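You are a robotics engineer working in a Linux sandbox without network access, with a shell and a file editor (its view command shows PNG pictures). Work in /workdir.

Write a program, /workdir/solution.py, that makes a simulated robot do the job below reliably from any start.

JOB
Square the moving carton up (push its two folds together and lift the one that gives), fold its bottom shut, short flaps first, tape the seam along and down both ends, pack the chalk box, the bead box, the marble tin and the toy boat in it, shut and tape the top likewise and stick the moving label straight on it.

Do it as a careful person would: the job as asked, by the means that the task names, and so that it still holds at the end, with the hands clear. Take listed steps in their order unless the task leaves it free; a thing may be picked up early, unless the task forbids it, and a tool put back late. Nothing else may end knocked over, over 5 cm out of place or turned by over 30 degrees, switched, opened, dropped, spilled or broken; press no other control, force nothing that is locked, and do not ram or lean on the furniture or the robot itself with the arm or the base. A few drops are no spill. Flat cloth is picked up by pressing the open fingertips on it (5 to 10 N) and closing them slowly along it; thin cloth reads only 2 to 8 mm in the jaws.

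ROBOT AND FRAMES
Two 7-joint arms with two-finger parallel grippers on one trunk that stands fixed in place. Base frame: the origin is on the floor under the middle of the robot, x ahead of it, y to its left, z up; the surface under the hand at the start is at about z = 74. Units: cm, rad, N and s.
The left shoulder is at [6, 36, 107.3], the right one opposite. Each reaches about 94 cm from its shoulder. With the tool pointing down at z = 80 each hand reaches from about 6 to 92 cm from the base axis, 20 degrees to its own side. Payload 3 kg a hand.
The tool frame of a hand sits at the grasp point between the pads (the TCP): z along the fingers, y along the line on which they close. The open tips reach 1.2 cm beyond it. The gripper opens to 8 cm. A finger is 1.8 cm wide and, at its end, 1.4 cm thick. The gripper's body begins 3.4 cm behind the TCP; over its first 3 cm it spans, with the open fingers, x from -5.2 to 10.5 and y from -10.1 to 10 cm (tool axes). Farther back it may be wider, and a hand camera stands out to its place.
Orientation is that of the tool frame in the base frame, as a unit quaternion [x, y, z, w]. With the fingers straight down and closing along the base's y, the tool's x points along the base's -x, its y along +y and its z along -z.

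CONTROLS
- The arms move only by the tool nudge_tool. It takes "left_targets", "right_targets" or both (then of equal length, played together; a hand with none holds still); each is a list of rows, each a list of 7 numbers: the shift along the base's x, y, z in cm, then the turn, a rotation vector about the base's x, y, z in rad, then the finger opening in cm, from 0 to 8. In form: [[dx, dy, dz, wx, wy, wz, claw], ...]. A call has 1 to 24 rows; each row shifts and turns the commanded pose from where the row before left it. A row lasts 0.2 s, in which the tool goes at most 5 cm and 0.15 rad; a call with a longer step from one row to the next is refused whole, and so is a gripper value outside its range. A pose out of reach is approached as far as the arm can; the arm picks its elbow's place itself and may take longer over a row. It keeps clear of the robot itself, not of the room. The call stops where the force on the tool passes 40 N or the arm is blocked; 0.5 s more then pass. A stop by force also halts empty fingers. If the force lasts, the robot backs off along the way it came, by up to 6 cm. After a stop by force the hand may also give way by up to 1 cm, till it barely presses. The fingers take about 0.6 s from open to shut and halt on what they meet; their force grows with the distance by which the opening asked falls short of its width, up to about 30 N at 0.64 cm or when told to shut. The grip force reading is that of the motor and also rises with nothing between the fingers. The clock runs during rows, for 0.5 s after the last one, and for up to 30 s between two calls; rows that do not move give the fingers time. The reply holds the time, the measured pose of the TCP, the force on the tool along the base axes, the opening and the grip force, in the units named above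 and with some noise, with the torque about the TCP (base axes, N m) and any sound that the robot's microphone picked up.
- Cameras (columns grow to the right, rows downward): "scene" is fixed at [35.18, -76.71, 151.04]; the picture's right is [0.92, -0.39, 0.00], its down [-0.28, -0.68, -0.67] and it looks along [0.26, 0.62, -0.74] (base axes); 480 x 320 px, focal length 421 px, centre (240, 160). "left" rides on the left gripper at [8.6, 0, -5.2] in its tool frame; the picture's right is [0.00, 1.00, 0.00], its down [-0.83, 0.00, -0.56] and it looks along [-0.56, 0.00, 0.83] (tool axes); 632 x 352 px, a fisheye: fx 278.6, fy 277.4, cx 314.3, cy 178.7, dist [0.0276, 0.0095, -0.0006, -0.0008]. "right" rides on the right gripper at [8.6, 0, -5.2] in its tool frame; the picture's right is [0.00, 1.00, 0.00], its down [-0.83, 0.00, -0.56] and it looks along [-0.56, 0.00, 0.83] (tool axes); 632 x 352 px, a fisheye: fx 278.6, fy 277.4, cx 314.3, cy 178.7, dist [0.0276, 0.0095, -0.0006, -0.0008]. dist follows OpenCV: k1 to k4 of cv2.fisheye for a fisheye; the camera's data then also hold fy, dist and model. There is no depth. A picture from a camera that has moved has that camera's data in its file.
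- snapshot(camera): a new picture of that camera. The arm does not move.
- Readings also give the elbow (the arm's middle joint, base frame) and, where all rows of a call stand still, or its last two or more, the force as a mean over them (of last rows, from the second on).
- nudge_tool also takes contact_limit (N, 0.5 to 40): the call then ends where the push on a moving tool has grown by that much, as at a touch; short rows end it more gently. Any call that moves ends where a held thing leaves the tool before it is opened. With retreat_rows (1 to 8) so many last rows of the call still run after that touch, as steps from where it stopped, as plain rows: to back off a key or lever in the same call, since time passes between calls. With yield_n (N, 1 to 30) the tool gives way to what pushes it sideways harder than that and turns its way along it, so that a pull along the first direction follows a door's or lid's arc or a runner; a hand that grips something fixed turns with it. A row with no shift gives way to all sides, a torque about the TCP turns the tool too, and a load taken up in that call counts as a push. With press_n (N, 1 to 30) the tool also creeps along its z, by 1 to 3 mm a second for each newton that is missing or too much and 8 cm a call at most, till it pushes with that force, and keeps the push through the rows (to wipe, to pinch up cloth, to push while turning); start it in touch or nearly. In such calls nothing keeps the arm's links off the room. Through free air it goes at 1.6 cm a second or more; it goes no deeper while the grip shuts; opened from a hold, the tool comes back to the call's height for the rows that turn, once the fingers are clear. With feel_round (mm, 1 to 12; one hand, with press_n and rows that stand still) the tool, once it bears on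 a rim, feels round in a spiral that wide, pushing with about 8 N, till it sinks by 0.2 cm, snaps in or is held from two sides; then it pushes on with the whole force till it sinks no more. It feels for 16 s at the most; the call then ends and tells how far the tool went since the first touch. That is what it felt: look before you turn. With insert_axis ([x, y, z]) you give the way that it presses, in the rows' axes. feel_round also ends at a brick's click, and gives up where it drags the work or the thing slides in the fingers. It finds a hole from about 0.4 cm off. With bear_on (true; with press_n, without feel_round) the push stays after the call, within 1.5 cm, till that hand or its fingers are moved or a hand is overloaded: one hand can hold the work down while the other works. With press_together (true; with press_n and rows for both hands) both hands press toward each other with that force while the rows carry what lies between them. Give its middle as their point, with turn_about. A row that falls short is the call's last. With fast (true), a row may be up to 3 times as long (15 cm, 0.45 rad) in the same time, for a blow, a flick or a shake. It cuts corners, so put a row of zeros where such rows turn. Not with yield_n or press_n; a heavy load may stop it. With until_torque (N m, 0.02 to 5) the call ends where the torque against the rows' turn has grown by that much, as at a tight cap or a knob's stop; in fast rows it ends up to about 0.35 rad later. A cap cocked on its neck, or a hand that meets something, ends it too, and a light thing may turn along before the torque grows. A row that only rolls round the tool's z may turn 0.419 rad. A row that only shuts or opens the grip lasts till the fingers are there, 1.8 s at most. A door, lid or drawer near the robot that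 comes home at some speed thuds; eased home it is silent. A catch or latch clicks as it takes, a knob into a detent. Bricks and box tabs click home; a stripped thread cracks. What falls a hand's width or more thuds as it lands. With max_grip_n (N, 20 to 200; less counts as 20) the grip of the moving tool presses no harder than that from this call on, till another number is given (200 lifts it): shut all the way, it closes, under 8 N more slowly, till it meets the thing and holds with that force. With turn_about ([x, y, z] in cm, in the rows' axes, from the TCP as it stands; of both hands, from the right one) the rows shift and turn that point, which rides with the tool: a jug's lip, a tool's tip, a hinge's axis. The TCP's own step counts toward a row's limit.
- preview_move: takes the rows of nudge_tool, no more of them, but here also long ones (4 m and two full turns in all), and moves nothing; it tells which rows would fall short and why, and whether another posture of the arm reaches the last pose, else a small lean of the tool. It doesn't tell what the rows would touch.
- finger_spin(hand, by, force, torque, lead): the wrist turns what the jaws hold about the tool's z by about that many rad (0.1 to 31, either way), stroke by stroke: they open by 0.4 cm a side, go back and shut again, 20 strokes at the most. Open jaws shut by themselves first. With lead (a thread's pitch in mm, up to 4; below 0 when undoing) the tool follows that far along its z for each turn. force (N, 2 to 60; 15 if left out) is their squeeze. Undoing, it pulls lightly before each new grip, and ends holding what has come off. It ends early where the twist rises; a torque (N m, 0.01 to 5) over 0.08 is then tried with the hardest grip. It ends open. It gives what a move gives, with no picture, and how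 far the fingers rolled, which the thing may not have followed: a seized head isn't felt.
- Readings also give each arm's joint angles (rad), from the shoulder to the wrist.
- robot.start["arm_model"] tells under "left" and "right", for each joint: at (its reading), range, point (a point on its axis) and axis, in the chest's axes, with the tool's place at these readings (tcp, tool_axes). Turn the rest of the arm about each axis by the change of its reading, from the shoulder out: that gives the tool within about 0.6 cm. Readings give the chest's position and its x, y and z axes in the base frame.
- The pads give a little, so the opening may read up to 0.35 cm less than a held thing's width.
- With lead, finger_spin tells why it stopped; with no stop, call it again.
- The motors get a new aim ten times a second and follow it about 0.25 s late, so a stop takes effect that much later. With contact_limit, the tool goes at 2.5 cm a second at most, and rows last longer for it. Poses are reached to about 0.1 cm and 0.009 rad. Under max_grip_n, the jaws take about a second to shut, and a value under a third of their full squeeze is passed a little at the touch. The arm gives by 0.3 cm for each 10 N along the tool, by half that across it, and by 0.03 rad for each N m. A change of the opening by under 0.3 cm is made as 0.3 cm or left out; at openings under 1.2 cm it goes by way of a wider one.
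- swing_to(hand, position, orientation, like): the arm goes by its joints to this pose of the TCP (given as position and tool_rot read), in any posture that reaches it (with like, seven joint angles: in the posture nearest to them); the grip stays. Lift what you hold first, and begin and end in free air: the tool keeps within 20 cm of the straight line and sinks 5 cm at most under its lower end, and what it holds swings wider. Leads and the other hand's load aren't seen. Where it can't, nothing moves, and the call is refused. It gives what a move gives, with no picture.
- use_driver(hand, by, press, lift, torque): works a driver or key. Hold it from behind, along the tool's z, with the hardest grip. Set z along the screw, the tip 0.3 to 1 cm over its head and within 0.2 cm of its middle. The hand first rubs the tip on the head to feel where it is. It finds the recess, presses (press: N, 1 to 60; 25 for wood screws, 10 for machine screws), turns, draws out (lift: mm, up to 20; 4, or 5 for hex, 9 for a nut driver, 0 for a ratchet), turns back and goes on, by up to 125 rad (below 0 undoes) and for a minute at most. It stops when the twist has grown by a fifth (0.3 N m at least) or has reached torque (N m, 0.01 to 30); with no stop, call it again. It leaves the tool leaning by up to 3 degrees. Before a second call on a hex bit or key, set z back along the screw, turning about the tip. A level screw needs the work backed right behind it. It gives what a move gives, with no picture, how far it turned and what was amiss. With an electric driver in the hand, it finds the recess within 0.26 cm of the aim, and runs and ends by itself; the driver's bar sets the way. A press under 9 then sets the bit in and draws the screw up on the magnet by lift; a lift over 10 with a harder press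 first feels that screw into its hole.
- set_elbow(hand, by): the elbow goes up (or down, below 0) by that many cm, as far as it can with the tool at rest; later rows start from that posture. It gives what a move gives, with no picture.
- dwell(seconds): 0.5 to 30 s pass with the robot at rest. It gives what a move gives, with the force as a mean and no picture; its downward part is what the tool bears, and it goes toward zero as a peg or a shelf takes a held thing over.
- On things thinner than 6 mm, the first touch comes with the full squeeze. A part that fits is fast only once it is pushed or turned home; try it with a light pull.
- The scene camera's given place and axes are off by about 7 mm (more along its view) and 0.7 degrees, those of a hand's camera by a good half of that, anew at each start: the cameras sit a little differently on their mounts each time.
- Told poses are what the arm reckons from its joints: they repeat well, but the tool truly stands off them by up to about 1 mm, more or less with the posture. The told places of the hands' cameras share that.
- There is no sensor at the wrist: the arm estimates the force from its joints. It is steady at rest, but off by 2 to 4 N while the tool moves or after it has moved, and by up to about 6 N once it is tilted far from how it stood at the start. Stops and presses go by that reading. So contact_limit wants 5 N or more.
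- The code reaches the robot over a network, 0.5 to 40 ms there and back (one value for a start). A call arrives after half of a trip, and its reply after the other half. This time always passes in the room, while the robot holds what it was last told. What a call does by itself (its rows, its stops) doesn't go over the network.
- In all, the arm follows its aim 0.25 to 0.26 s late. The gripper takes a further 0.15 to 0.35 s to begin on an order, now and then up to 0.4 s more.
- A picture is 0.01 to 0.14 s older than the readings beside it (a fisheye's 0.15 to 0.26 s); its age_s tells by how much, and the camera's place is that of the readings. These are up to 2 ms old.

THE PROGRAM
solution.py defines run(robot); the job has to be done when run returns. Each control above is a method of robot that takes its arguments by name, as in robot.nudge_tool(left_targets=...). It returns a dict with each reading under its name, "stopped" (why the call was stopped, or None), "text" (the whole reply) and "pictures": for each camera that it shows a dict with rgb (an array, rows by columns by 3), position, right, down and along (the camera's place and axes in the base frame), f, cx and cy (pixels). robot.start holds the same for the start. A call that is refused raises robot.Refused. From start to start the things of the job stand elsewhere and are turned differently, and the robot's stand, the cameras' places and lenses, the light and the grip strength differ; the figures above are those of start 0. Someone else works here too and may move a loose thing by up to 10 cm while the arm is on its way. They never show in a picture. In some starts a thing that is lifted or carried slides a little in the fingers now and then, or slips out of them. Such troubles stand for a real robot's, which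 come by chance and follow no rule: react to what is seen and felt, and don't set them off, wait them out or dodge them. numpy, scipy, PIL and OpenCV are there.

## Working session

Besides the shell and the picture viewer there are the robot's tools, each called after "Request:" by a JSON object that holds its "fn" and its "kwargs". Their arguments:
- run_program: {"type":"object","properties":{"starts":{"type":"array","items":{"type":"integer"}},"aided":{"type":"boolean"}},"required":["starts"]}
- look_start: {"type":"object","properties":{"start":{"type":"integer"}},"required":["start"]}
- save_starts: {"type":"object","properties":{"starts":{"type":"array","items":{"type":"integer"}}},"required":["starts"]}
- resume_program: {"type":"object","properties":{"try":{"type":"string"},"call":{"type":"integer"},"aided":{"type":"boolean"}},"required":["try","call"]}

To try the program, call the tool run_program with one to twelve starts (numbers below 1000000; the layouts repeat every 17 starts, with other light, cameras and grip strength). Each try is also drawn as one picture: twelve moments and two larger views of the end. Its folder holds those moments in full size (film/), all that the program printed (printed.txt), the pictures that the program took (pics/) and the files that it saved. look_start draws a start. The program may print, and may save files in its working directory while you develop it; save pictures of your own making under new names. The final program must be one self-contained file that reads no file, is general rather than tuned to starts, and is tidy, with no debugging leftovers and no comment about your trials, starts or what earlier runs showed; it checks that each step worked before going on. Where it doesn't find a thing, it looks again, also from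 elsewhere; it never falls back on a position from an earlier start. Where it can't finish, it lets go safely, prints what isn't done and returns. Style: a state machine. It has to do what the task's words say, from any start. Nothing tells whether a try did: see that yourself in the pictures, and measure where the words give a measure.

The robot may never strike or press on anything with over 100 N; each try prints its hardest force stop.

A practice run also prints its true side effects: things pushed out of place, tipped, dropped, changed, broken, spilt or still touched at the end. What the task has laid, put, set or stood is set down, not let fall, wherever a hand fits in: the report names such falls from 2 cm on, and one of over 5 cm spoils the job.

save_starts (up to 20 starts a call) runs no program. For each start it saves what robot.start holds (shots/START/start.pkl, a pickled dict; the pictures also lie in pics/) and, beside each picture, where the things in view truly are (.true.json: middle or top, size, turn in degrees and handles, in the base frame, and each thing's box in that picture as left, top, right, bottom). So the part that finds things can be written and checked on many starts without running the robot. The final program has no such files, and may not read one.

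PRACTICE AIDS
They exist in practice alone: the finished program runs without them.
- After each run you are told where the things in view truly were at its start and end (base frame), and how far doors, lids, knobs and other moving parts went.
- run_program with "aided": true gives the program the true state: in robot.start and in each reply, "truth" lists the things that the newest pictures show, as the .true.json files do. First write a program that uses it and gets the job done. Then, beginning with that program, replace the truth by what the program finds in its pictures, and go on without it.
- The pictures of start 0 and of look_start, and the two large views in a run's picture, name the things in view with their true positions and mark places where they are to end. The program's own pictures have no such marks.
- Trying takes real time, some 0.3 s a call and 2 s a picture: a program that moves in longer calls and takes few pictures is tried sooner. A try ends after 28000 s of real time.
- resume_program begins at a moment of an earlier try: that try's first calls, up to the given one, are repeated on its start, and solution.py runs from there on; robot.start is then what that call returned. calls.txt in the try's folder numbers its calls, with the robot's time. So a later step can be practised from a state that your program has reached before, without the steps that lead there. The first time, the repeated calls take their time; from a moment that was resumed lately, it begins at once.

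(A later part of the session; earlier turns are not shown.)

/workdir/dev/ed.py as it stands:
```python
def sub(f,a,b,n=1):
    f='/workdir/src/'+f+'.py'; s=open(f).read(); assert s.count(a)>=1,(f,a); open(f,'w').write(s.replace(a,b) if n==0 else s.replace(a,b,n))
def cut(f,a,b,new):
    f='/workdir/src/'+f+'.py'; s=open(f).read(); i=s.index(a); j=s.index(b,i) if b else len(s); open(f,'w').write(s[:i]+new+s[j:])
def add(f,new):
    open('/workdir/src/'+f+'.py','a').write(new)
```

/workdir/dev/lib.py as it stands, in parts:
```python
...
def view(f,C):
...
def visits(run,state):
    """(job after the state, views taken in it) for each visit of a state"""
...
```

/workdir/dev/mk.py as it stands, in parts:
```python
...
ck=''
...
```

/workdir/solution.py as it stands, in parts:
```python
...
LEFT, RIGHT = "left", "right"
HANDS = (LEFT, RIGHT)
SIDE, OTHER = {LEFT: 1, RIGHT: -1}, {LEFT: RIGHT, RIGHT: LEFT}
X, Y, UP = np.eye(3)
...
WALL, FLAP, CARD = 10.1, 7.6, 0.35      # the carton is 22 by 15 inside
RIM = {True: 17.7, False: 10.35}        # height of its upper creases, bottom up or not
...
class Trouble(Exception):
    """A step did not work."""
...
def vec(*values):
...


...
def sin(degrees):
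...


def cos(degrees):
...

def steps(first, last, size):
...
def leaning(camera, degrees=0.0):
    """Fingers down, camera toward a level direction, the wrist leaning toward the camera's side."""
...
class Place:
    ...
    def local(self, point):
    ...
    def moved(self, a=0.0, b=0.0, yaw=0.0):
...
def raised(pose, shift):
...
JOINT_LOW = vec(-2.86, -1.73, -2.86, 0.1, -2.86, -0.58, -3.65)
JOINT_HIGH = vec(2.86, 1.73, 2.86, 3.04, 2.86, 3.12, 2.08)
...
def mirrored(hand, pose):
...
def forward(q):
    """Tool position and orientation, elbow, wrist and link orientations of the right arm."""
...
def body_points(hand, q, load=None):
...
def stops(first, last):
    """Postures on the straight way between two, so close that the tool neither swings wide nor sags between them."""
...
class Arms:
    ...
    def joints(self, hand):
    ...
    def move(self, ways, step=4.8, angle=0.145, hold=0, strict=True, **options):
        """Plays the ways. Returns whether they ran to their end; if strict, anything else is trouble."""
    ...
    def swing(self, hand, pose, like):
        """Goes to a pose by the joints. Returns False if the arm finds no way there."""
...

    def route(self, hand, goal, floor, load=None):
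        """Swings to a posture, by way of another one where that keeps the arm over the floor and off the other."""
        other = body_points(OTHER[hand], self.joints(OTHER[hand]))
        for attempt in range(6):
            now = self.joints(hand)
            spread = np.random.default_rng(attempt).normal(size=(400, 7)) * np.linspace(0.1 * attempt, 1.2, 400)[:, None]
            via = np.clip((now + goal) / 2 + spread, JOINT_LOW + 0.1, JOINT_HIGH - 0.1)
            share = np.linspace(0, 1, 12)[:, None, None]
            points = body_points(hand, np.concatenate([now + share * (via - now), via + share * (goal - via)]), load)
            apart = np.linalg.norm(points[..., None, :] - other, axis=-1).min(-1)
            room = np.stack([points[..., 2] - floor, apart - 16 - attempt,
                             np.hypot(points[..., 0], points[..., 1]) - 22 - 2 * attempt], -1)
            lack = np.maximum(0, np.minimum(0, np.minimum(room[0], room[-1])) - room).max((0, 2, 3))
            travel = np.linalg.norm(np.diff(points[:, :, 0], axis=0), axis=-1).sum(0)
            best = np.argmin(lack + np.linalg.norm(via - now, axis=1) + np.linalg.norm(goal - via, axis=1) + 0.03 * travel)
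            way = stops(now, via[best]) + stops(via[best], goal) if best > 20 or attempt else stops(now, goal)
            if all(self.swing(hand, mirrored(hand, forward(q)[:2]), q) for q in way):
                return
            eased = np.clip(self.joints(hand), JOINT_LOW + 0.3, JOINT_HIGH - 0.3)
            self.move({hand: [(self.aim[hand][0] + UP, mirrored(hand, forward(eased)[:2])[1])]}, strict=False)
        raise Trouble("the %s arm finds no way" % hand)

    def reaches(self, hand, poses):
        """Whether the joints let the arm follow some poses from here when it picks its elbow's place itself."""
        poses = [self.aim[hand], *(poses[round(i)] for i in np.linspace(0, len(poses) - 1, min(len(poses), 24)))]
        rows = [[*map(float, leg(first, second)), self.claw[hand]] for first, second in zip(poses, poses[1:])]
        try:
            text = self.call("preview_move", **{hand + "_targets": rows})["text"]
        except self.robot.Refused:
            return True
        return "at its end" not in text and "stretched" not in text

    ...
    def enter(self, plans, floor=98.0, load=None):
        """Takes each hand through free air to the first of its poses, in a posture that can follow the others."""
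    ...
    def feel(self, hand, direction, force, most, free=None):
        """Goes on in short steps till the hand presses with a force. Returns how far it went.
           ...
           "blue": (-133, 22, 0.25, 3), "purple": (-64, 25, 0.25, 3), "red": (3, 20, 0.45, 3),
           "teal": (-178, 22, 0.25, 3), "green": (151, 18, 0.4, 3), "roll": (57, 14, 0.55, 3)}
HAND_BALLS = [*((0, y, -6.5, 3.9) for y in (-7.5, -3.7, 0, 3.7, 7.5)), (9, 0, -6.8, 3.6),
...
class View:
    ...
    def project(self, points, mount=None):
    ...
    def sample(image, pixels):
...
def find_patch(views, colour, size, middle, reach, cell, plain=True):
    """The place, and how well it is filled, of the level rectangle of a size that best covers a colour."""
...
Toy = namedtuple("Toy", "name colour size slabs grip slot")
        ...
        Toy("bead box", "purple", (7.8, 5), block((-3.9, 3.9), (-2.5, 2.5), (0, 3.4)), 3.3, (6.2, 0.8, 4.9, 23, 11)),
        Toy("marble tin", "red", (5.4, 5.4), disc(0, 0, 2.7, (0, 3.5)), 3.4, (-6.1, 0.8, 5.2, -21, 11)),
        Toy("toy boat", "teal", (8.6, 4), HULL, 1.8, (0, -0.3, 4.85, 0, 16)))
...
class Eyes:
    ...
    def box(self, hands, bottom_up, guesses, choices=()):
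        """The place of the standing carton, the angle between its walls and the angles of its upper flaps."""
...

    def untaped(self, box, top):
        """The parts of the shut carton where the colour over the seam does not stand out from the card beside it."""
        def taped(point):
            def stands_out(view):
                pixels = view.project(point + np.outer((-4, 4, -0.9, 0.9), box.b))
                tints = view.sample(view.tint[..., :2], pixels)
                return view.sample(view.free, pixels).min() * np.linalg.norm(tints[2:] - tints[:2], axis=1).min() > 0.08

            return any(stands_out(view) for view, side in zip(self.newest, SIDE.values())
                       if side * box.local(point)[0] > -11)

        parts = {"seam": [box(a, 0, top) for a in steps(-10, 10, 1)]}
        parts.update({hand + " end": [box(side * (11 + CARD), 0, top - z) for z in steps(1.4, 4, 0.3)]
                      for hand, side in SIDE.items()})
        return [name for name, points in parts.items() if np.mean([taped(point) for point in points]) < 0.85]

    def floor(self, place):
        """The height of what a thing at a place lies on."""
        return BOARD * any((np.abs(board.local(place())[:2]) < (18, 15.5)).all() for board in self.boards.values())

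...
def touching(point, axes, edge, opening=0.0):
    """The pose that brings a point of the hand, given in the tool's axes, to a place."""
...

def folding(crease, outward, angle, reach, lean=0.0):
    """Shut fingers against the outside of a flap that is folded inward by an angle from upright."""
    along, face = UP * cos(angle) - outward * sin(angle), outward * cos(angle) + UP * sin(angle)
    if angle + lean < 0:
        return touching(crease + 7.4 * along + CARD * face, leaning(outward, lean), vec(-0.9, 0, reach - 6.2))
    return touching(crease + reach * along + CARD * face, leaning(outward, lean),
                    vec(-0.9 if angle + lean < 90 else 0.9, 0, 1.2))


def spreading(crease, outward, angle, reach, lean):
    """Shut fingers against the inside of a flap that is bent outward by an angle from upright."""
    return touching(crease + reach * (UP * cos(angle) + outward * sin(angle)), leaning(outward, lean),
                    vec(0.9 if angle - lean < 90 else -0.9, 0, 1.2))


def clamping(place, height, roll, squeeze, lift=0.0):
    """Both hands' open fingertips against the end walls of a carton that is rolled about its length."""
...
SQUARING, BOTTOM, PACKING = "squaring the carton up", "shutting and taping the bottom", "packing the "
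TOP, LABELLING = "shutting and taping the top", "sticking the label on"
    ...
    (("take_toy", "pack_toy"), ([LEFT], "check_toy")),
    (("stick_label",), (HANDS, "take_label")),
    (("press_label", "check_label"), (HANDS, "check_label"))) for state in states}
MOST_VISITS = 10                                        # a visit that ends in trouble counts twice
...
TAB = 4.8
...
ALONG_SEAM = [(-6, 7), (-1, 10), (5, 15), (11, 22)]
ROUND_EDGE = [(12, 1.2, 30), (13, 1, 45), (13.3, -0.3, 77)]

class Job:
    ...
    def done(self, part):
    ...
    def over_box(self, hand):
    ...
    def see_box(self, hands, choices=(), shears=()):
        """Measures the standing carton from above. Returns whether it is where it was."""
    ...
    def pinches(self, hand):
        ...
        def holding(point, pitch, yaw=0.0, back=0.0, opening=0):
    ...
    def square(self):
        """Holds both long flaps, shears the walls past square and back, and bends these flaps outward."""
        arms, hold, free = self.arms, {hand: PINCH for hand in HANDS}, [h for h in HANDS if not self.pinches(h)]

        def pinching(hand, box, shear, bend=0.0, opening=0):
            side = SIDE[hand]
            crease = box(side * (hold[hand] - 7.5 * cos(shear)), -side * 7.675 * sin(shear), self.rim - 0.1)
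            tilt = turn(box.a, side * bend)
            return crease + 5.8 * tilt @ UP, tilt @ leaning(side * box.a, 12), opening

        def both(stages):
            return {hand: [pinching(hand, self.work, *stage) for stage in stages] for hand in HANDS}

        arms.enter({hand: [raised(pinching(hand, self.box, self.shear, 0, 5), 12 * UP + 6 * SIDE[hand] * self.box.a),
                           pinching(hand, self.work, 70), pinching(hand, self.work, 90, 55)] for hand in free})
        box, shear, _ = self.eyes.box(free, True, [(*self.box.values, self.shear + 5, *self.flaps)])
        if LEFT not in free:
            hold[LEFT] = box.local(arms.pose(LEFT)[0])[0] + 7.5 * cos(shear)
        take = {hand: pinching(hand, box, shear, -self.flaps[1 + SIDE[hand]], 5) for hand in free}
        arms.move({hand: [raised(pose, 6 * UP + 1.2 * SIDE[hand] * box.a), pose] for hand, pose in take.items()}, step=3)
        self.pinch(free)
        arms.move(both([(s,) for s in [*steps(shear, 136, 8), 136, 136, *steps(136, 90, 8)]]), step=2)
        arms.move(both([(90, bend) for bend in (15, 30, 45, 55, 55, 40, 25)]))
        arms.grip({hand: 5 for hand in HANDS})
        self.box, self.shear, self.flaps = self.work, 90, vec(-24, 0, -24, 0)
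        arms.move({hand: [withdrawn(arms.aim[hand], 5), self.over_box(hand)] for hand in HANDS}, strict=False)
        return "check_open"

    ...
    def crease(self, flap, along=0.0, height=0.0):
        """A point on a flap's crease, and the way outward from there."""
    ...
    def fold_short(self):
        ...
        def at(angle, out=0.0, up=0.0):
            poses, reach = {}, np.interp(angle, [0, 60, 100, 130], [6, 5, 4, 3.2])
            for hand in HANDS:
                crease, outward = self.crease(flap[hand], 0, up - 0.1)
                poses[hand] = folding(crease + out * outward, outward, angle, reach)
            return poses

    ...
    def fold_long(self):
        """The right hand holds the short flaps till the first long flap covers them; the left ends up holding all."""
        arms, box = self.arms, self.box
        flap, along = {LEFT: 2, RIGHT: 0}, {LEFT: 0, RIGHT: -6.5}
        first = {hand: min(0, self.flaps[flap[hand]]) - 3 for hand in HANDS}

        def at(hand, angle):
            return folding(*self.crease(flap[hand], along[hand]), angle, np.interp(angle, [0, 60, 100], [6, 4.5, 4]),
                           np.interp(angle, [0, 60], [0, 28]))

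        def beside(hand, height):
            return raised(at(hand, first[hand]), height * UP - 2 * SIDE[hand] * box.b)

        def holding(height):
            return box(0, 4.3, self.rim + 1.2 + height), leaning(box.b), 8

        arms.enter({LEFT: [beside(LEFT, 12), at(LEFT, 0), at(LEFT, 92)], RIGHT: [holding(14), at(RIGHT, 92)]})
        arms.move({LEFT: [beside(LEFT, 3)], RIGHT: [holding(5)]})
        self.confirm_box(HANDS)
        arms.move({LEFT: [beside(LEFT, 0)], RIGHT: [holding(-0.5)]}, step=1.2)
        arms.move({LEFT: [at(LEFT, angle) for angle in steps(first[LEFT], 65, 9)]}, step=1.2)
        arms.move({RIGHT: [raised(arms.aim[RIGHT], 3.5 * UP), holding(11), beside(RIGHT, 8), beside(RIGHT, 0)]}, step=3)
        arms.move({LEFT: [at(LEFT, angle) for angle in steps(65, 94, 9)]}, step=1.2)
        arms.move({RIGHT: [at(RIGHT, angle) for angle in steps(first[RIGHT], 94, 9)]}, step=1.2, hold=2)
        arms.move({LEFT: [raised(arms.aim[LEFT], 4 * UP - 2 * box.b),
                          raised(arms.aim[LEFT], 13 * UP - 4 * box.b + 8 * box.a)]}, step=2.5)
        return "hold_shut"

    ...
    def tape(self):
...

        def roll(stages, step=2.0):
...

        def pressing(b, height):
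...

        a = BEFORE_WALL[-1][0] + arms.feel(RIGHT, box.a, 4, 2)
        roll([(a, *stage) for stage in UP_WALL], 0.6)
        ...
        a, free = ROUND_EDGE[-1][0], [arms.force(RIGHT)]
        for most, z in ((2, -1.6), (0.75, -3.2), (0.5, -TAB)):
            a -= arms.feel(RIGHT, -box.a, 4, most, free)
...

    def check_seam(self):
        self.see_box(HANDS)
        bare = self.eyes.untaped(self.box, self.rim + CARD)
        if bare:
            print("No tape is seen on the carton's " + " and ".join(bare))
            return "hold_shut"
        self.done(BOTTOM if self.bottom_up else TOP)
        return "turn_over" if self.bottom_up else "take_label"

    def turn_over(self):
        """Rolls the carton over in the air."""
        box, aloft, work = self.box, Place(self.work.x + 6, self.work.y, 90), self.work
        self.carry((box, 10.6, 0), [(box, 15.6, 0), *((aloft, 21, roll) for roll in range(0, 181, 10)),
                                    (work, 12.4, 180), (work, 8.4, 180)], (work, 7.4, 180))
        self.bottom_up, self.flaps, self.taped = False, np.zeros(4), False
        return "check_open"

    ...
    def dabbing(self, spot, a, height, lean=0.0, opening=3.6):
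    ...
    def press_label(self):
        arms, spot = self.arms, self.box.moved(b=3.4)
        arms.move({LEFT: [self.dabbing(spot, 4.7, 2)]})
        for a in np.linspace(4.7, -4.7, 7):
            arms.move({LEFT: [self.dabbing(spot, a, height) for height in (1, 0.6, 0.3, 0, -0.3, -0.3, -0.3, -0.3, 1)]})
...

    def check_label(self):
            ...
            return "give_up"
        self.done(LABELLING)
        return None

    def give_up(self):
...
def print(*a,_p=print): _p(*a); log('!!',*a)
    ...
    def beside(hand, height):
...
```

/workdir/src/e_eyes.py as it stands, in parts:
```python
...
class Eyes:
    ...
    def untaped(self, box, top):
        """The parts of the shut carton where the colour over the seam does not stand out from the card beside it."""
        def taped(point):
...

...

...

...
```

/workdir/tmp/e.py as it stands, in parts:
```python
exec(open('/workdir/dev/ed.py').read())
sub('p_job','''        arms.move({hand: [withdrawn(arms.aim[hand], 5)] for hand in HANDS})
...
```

View /workdir/tmp/m.png

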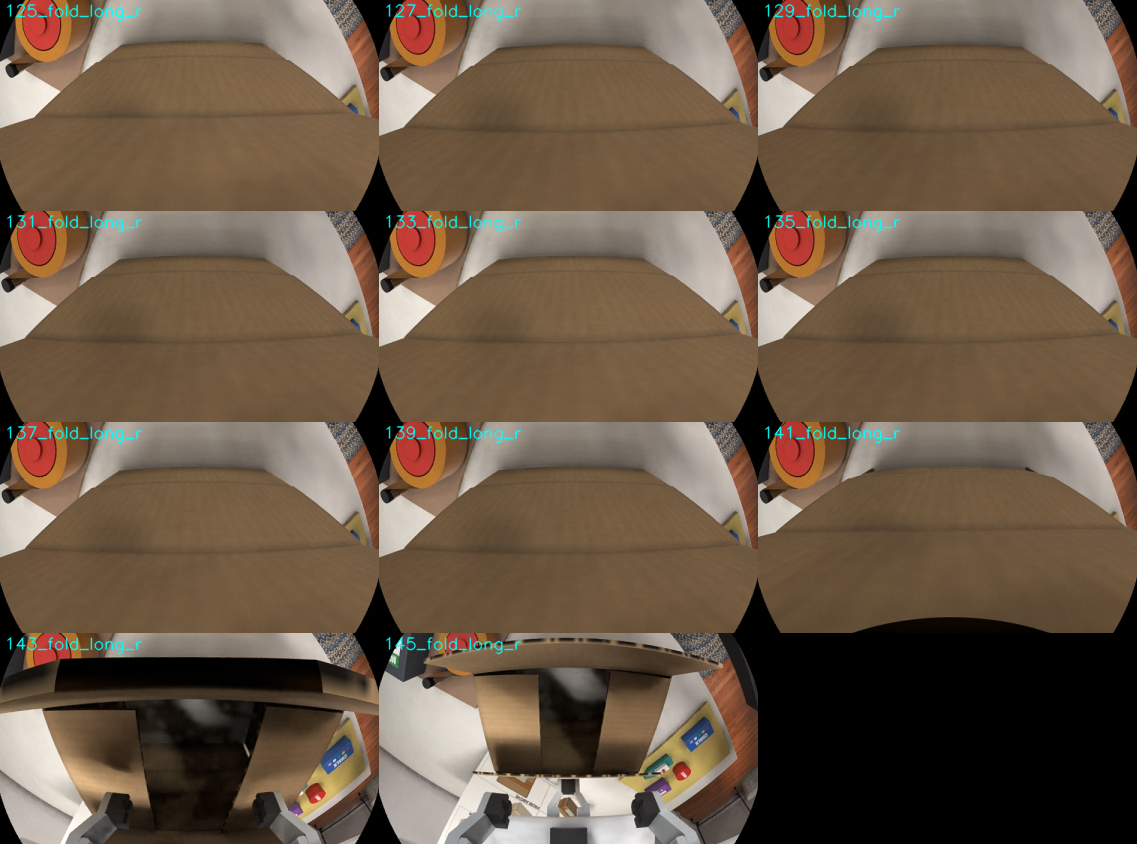

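```bash
cd /workdir && cat > tmp/e1.py <<'E'
exec(open('/workdir/dev/ed.py').read())
cut('p_job','def folding(','def spreading(','''def folding(crease, outward, angle, reach, lean=0.0):
    """Shut fingers against the outside of a flap that is folded inward by an angle from upright.

    Their inner edge is at a reach from the crease. It must not slide toward the flap's end: that drags the carton along.
    """
    along, face = UP * cos(angle) - outward * sin(angle), outward * cos(angle) + UP * sin(angle)
    if angle + lean < 0:
        reach, edge = 7.4, vec(-0.9, 0, reach - 6.2)
    elif angle + lean < 90:
        edge = vec(-0.9, 0, 1.2)
    else:
        reach, edge = reach - 1.8, vec(0.9, 0, 1.2)
    return touching(crease + reach * along + CARD * face, leaning(outward, lean), edge)


''')
sub('p_job','np.interp(angle, [0, 60, 100, 130], [6, 5, 4, 3.2])','np.interp(angle, [0, 130], [6.3, 5])')
sub('p_job','np.interp(angle, [0, 60, 100], [6, 4.5, 4])','np.interp(angle, [0, 60, 100], [6.9, 6, 5.6])')
sub('p_job','[raised(arms.aim[RIGHT], 3.5 * UP), holding(11), beside(RIGHT, 8), beside(RIGHT, 0)]}, step=3)',
 '''[raised(arms.aim[RIGHT], 4 * UP + 1.5 * box.b), raised(holding(10), 4 * box.b),
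                           beside(RIGHT, 8), beside(RIGHT, 0)]}, step=3)''')
# square
sub('p_job','''        def both(stages):
            return {hand: [pinching(hand, self.work, *stage) for stage in stages] for hand in HANDS}
''','''        def both(stages):
            return {hand: [pinching(hand, self.work.moved(a=nearer * bend / 55), shear, bend) for shear, bend in stages]
                    for hand in HANDS}
''')
sub('p_job','''if not self.pinches(h)]

        def pinching''','''if not self.pinches(h)]
        nearer = np.interp(self.work.y, [-18, -4], [6, 0])

        def pinching''')
sub('p_job','''pinching(hand, self.work, 70), pinching(hand, self.work, 90, 55)] for hand in free})''','''*both([(70, 0), (90, 55)])[hand]] for hand in free})''')
sub('p_job','both([(s,) for s in','both([(s, 0) for s in')
sub('p_job','''(15, 30, 45, 55, 55, 40, 25)]))''','''(15, 30, 45, 55, 55, 40, 20)]), strict=False)''')
sub('p_job','''self.box, self.shear, self.flaps = self.work, 90, vec(-24, 0, -24, 0)''','''self.box, self.shear, self.flaps = self.work.moved(a=nearer * 20 / 55), 90, vec(-24, 0, -24, 0)''')
# tape
sub('p_job','(13.3, -0.3, 77)]','(13.4, -1.3, 77)]')
sub('p_job','arms.feel(RIGHT, box.a, 4, 2)','arms.feel(RIGHT, box.a, 5.5, 2.25) + 0.1')
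sub('p_job','for most, z in ((2, -1.6), (0.75, -3.2), (0.5, -TAB)):','for most, z in ((2, -2.5), (0.75, -3.7), (0.5, -TAB)):')
# seam check
cut('e_eyes','    def untaped(','    def floor(','''    def untaped(self, box, top):
        """The parts of the shut carton where the middle is not redder than the card on both sides of it."""
        def taped(point):
            def stands_out(view):
                pixels = view.project(point + np.outer((-4, 4, -0.9, 0.9), box.b))
                redness = view.sample(view.tint[..., 0], pixels)
                return view.sample(view.free, pixels).min() * (redness[2:].min() - redness[:2].mean()) > 0.03

            return any(stands_out(view) for view, side in zip(self.newest, SIDE.values())
                       if side * box.local(point)[0] > -11)

        parts = {"seam": [box(a, 0, top) for a in steps(-10, 10, 1)]}
        parts.update({hand + " end": [box(side * (11 + CARD), 0, top - z) for z in steps(1.4, 3.6, 0.2)]
                      for hand, side in SIDE.items()})
        return [name for name, points in parts.items() if np.mean([taped(point) for point in points]) < 0.7]

''')
cut('p_job','    def check_seam(','    def turn_over(','''    def check_seam(self):
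        """A strip that falls short gets another one over it, twice at most."""
        self.see_box(HANDS)
        bare = self.eyes.untaped(self.box, self.rim + CARD)
        if not bare:
            self.done(BOTTOM if self.bottom_up else TOP)
        else:
            print("No tape is seen on the carton's " + " and ".join(bare))
            if min(self.flaps) < 60:
                return "check_open"
            if self.visits["tape"] < 3:
                return "hold_shut"
            self.visits.clear()
        return "turn_over" if self.bottom_up else "take_label"

''')
sub('p_job','''    def check_seam(self):
        """A strip that falls short gets another one over it, twice at most."""
        self.see_box(HANDS)''','''    def check_seam(self):
        """A strip that falls short gets another one over it, twice at most."""
        self.see_box(HANDS, [(42, 90), (90,)] * 2)''')
sub('p_job','''    (("press_label", "check_label"), (HANDS, "check_label"))) for state in states}''','''    ) for state in states}''')
sub('p_job','''    (("stick_label",), (HANDS, "take_label")),
    ) for''','''    (("stick_label",), (HANDS, "take_label"))) for''')
sub('p_job','''        arms, spot = self.arms, self.box.moved(b=3.4)
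        arms.move({LEFT: [self.dabbing(spot, 4.7, 2)]})
''','''        self.see_box(HANDS)
        arms, spot = self.arms, self.box.moved(b=3.4)
        arms.enter({LEFT: [self.dabbing(spot, a, height) for a, height in ((4.7, 12), (4.7, 0), (-4.7, 0))],
                    RIGHT: [raised(self.over_box(RIGHT), -14 * spot.a)]})
        arms.move({LEFT: [self.dabbing(spot, 4.7, 2)]})
''')
sub('p_job','''        self.done(LABELLING)
        return None
''','''        self.done(LABELLING)
        return "give_up" if self.todo else None
''')
# tin
sub('d_view','"roll": (57, 14, 0.55, 3)}','"tin": (18, 28, 0.45, 3)}')
sub('d_view','Toy("marble tin", "red"','Toy("marble tin", "tin"')
# route
cut('c_arms','    def route(','    def reaches(','''    def route(self, hand, goal, floor, load=None):
        """Swings to a posture, by way of another one where that keeps the arm over the floor and off the other."""
        other = body_points(OTHER[hand], self.joints(OTHER[hand]))

        def cost(now, vias, wary):
            share = np.linspace(0, 1, 12)[:, None, None]
            points = body_points(hand, np.concatenate([now + share * (vias - now), vias + share * (goal - vias)]), load)
            apart = np.linalg.norm(points[..., None, :] - other, axis=-1).min(-1)
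            room = np.stack([points[..., 2] - floor, apart - 16 - wary,
                             np.hypot(points[..., 0], points[..., 1]) - 22 - 2 * wary], -1)
            lack = np.maximum(0, np.minimum(0, np.minimum(room[0], room[-1])) - room).max((0, 2, 3))
            travel = np.linalg.norm(np.diff(points[:, :, 0], axis=0), axis=-1).sum(0)
            return 4 * lack + np.linalg.norm(vias - now, axis=1) + np.linalg.norm(goal - vias, axis=1) + 0.03 * travel

        for attempt in range(6):
            now, dice = self.joints(hand), np.random.default_rng(attempt)
            via = middle = (now + goal) / 2
            for spread in (1.5, 0.8, 0.4):
                vias = via + dice.normal(size=(400, 7)) * np.linspace(0.1 * attempt, spread, 400)[:, None]
                vias = np.clip(vias, JOINT_LOW + 0.1, JOINT_HIGH - 0.1)
                via = vias[np.argmin(cost(now, vias, attempt))]
            direct = not attempt and np.ptp(cost(now, np.array([via, middle]), 0)) < 0.7
            way = stops(now, goal) if direct else stops(now, via) + stops(via, goal)
            if all(self.swing(hand, mirrored(hand, forward(q)[:2]), q) for q in way):
                return
            eased = np.clip(self.joints(hand), JOINT_LOW + 0.3, JOINT_HIGH - 0.3)
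            self.move({hand: [(self.aim[hand][0] + UP, mirrored(hand, forward(eased)[:2])[1])]}, strict=False)
        raise Trouble("the %s arm finds no way" % hand)

''')
E
python3 tmp/e1.py; grep -n '"roll"' src/*.py; python3 dev/mk.py && python3 dev/names.py solution.py; cat > tmp/tp.py <<'E'
exec(open('/workdir/dev/lib.py').read())
for st in (51,53,54):
    out=[]
    for j,vs in visits('066_start%d'%st,'check_seam'):
        e=Eyes.__new__(Eyes); e.newest=vs[-2:]; out.append(e.untaped(j.box,RIM[j.before['bottom_up']]+CARD))
    print(st,out)
    for j,vs in visits('066_start%d'%st,'hold_shut'):
        if vs: e=Eyes.__new__(Eyes); e.newest=vs[-1:]*2; print('  untaped',e.untaped(j.box,j.rim+CARD)); break
    for j,vs in visits('066_start%d'%st,'check_toy'):
        v=vs[-1]; p,f=find_patch([v],'tin',(3,2.5),j.box(0,0,4),14,.4,False); print('  tin filled %.2f'%f,end='')
    print()
E
python3 tmp/tp.py
```

```text
undefined set()
no attr {'__dict__'}
unused {'sys', 'row', 'json', 'time', 'run'}
51 [[], [], [], [], [], ['right end'], [], [], ['right end']]
  untaped ['seam', 'left end', 'right end']
  tin filled 0.12  tin filled 0.00  tin filled 0.09  tin filled 0.06  tin filled 0.02  tin filled 0.76  tin filled 0.75
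53 [[], [], [], [], [], [], [], [], [], [], [], [], []]
  untaped ['seam', 'left end', 'right end']
  tin filled 0.03  tin filled 0.08  tin filled 0.73  tin filled 0.70
54 [[], [], ['left end', 'right end'], [], []]
  untaped ['seam', 'left end', 'right end']
  tin filled 0.00  tin filled 0.00  tin filled 0.72  tin filled 0.73
```

```bash
cd /workdir && cat > tmp/e1.py <<'E'
exec(open('/workdir/dev/ed.py').read())
sub('e_eyes','''"""The parts of the shut carton where the middle is not redder than the card on both sides of it."""''','''"""The parts of the shut carton where the colour over the seam does not stand out from the card beside it."""''')
sub('e_eyes','''                redness = view.sample(view.tint[..., 0], pixels)
                return view.sample(view.free, pixels).min() * (redness[2:].min() - redness[:2].mean()) > 0.03
''','''                tints = view.sample(view.tint, pixels) * vec(2, 1, 0.5)
                return view.sample(view.free, pixels).min() * np.linalg.norm(tints[2:] - tints[:2], axis=1).min() > 0.07
''')
E
python3 tmp/e1.py; python3 tmp/tp.py | grep -v tin; python3 dev/mk.py
```

```text
51 [[], [], [], [], [], [], [], [], []]
  untaped ['seam', 'left end', 'right end']
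53 [[], [], [], [], [], [], [], [], [], [], [], [], []]
  untaped ['seam', 'left end', 'right end']
54 [[], [], ['left end', 'right end'], [], []]
  untaped ['seam', 'left end', 'right end']
```

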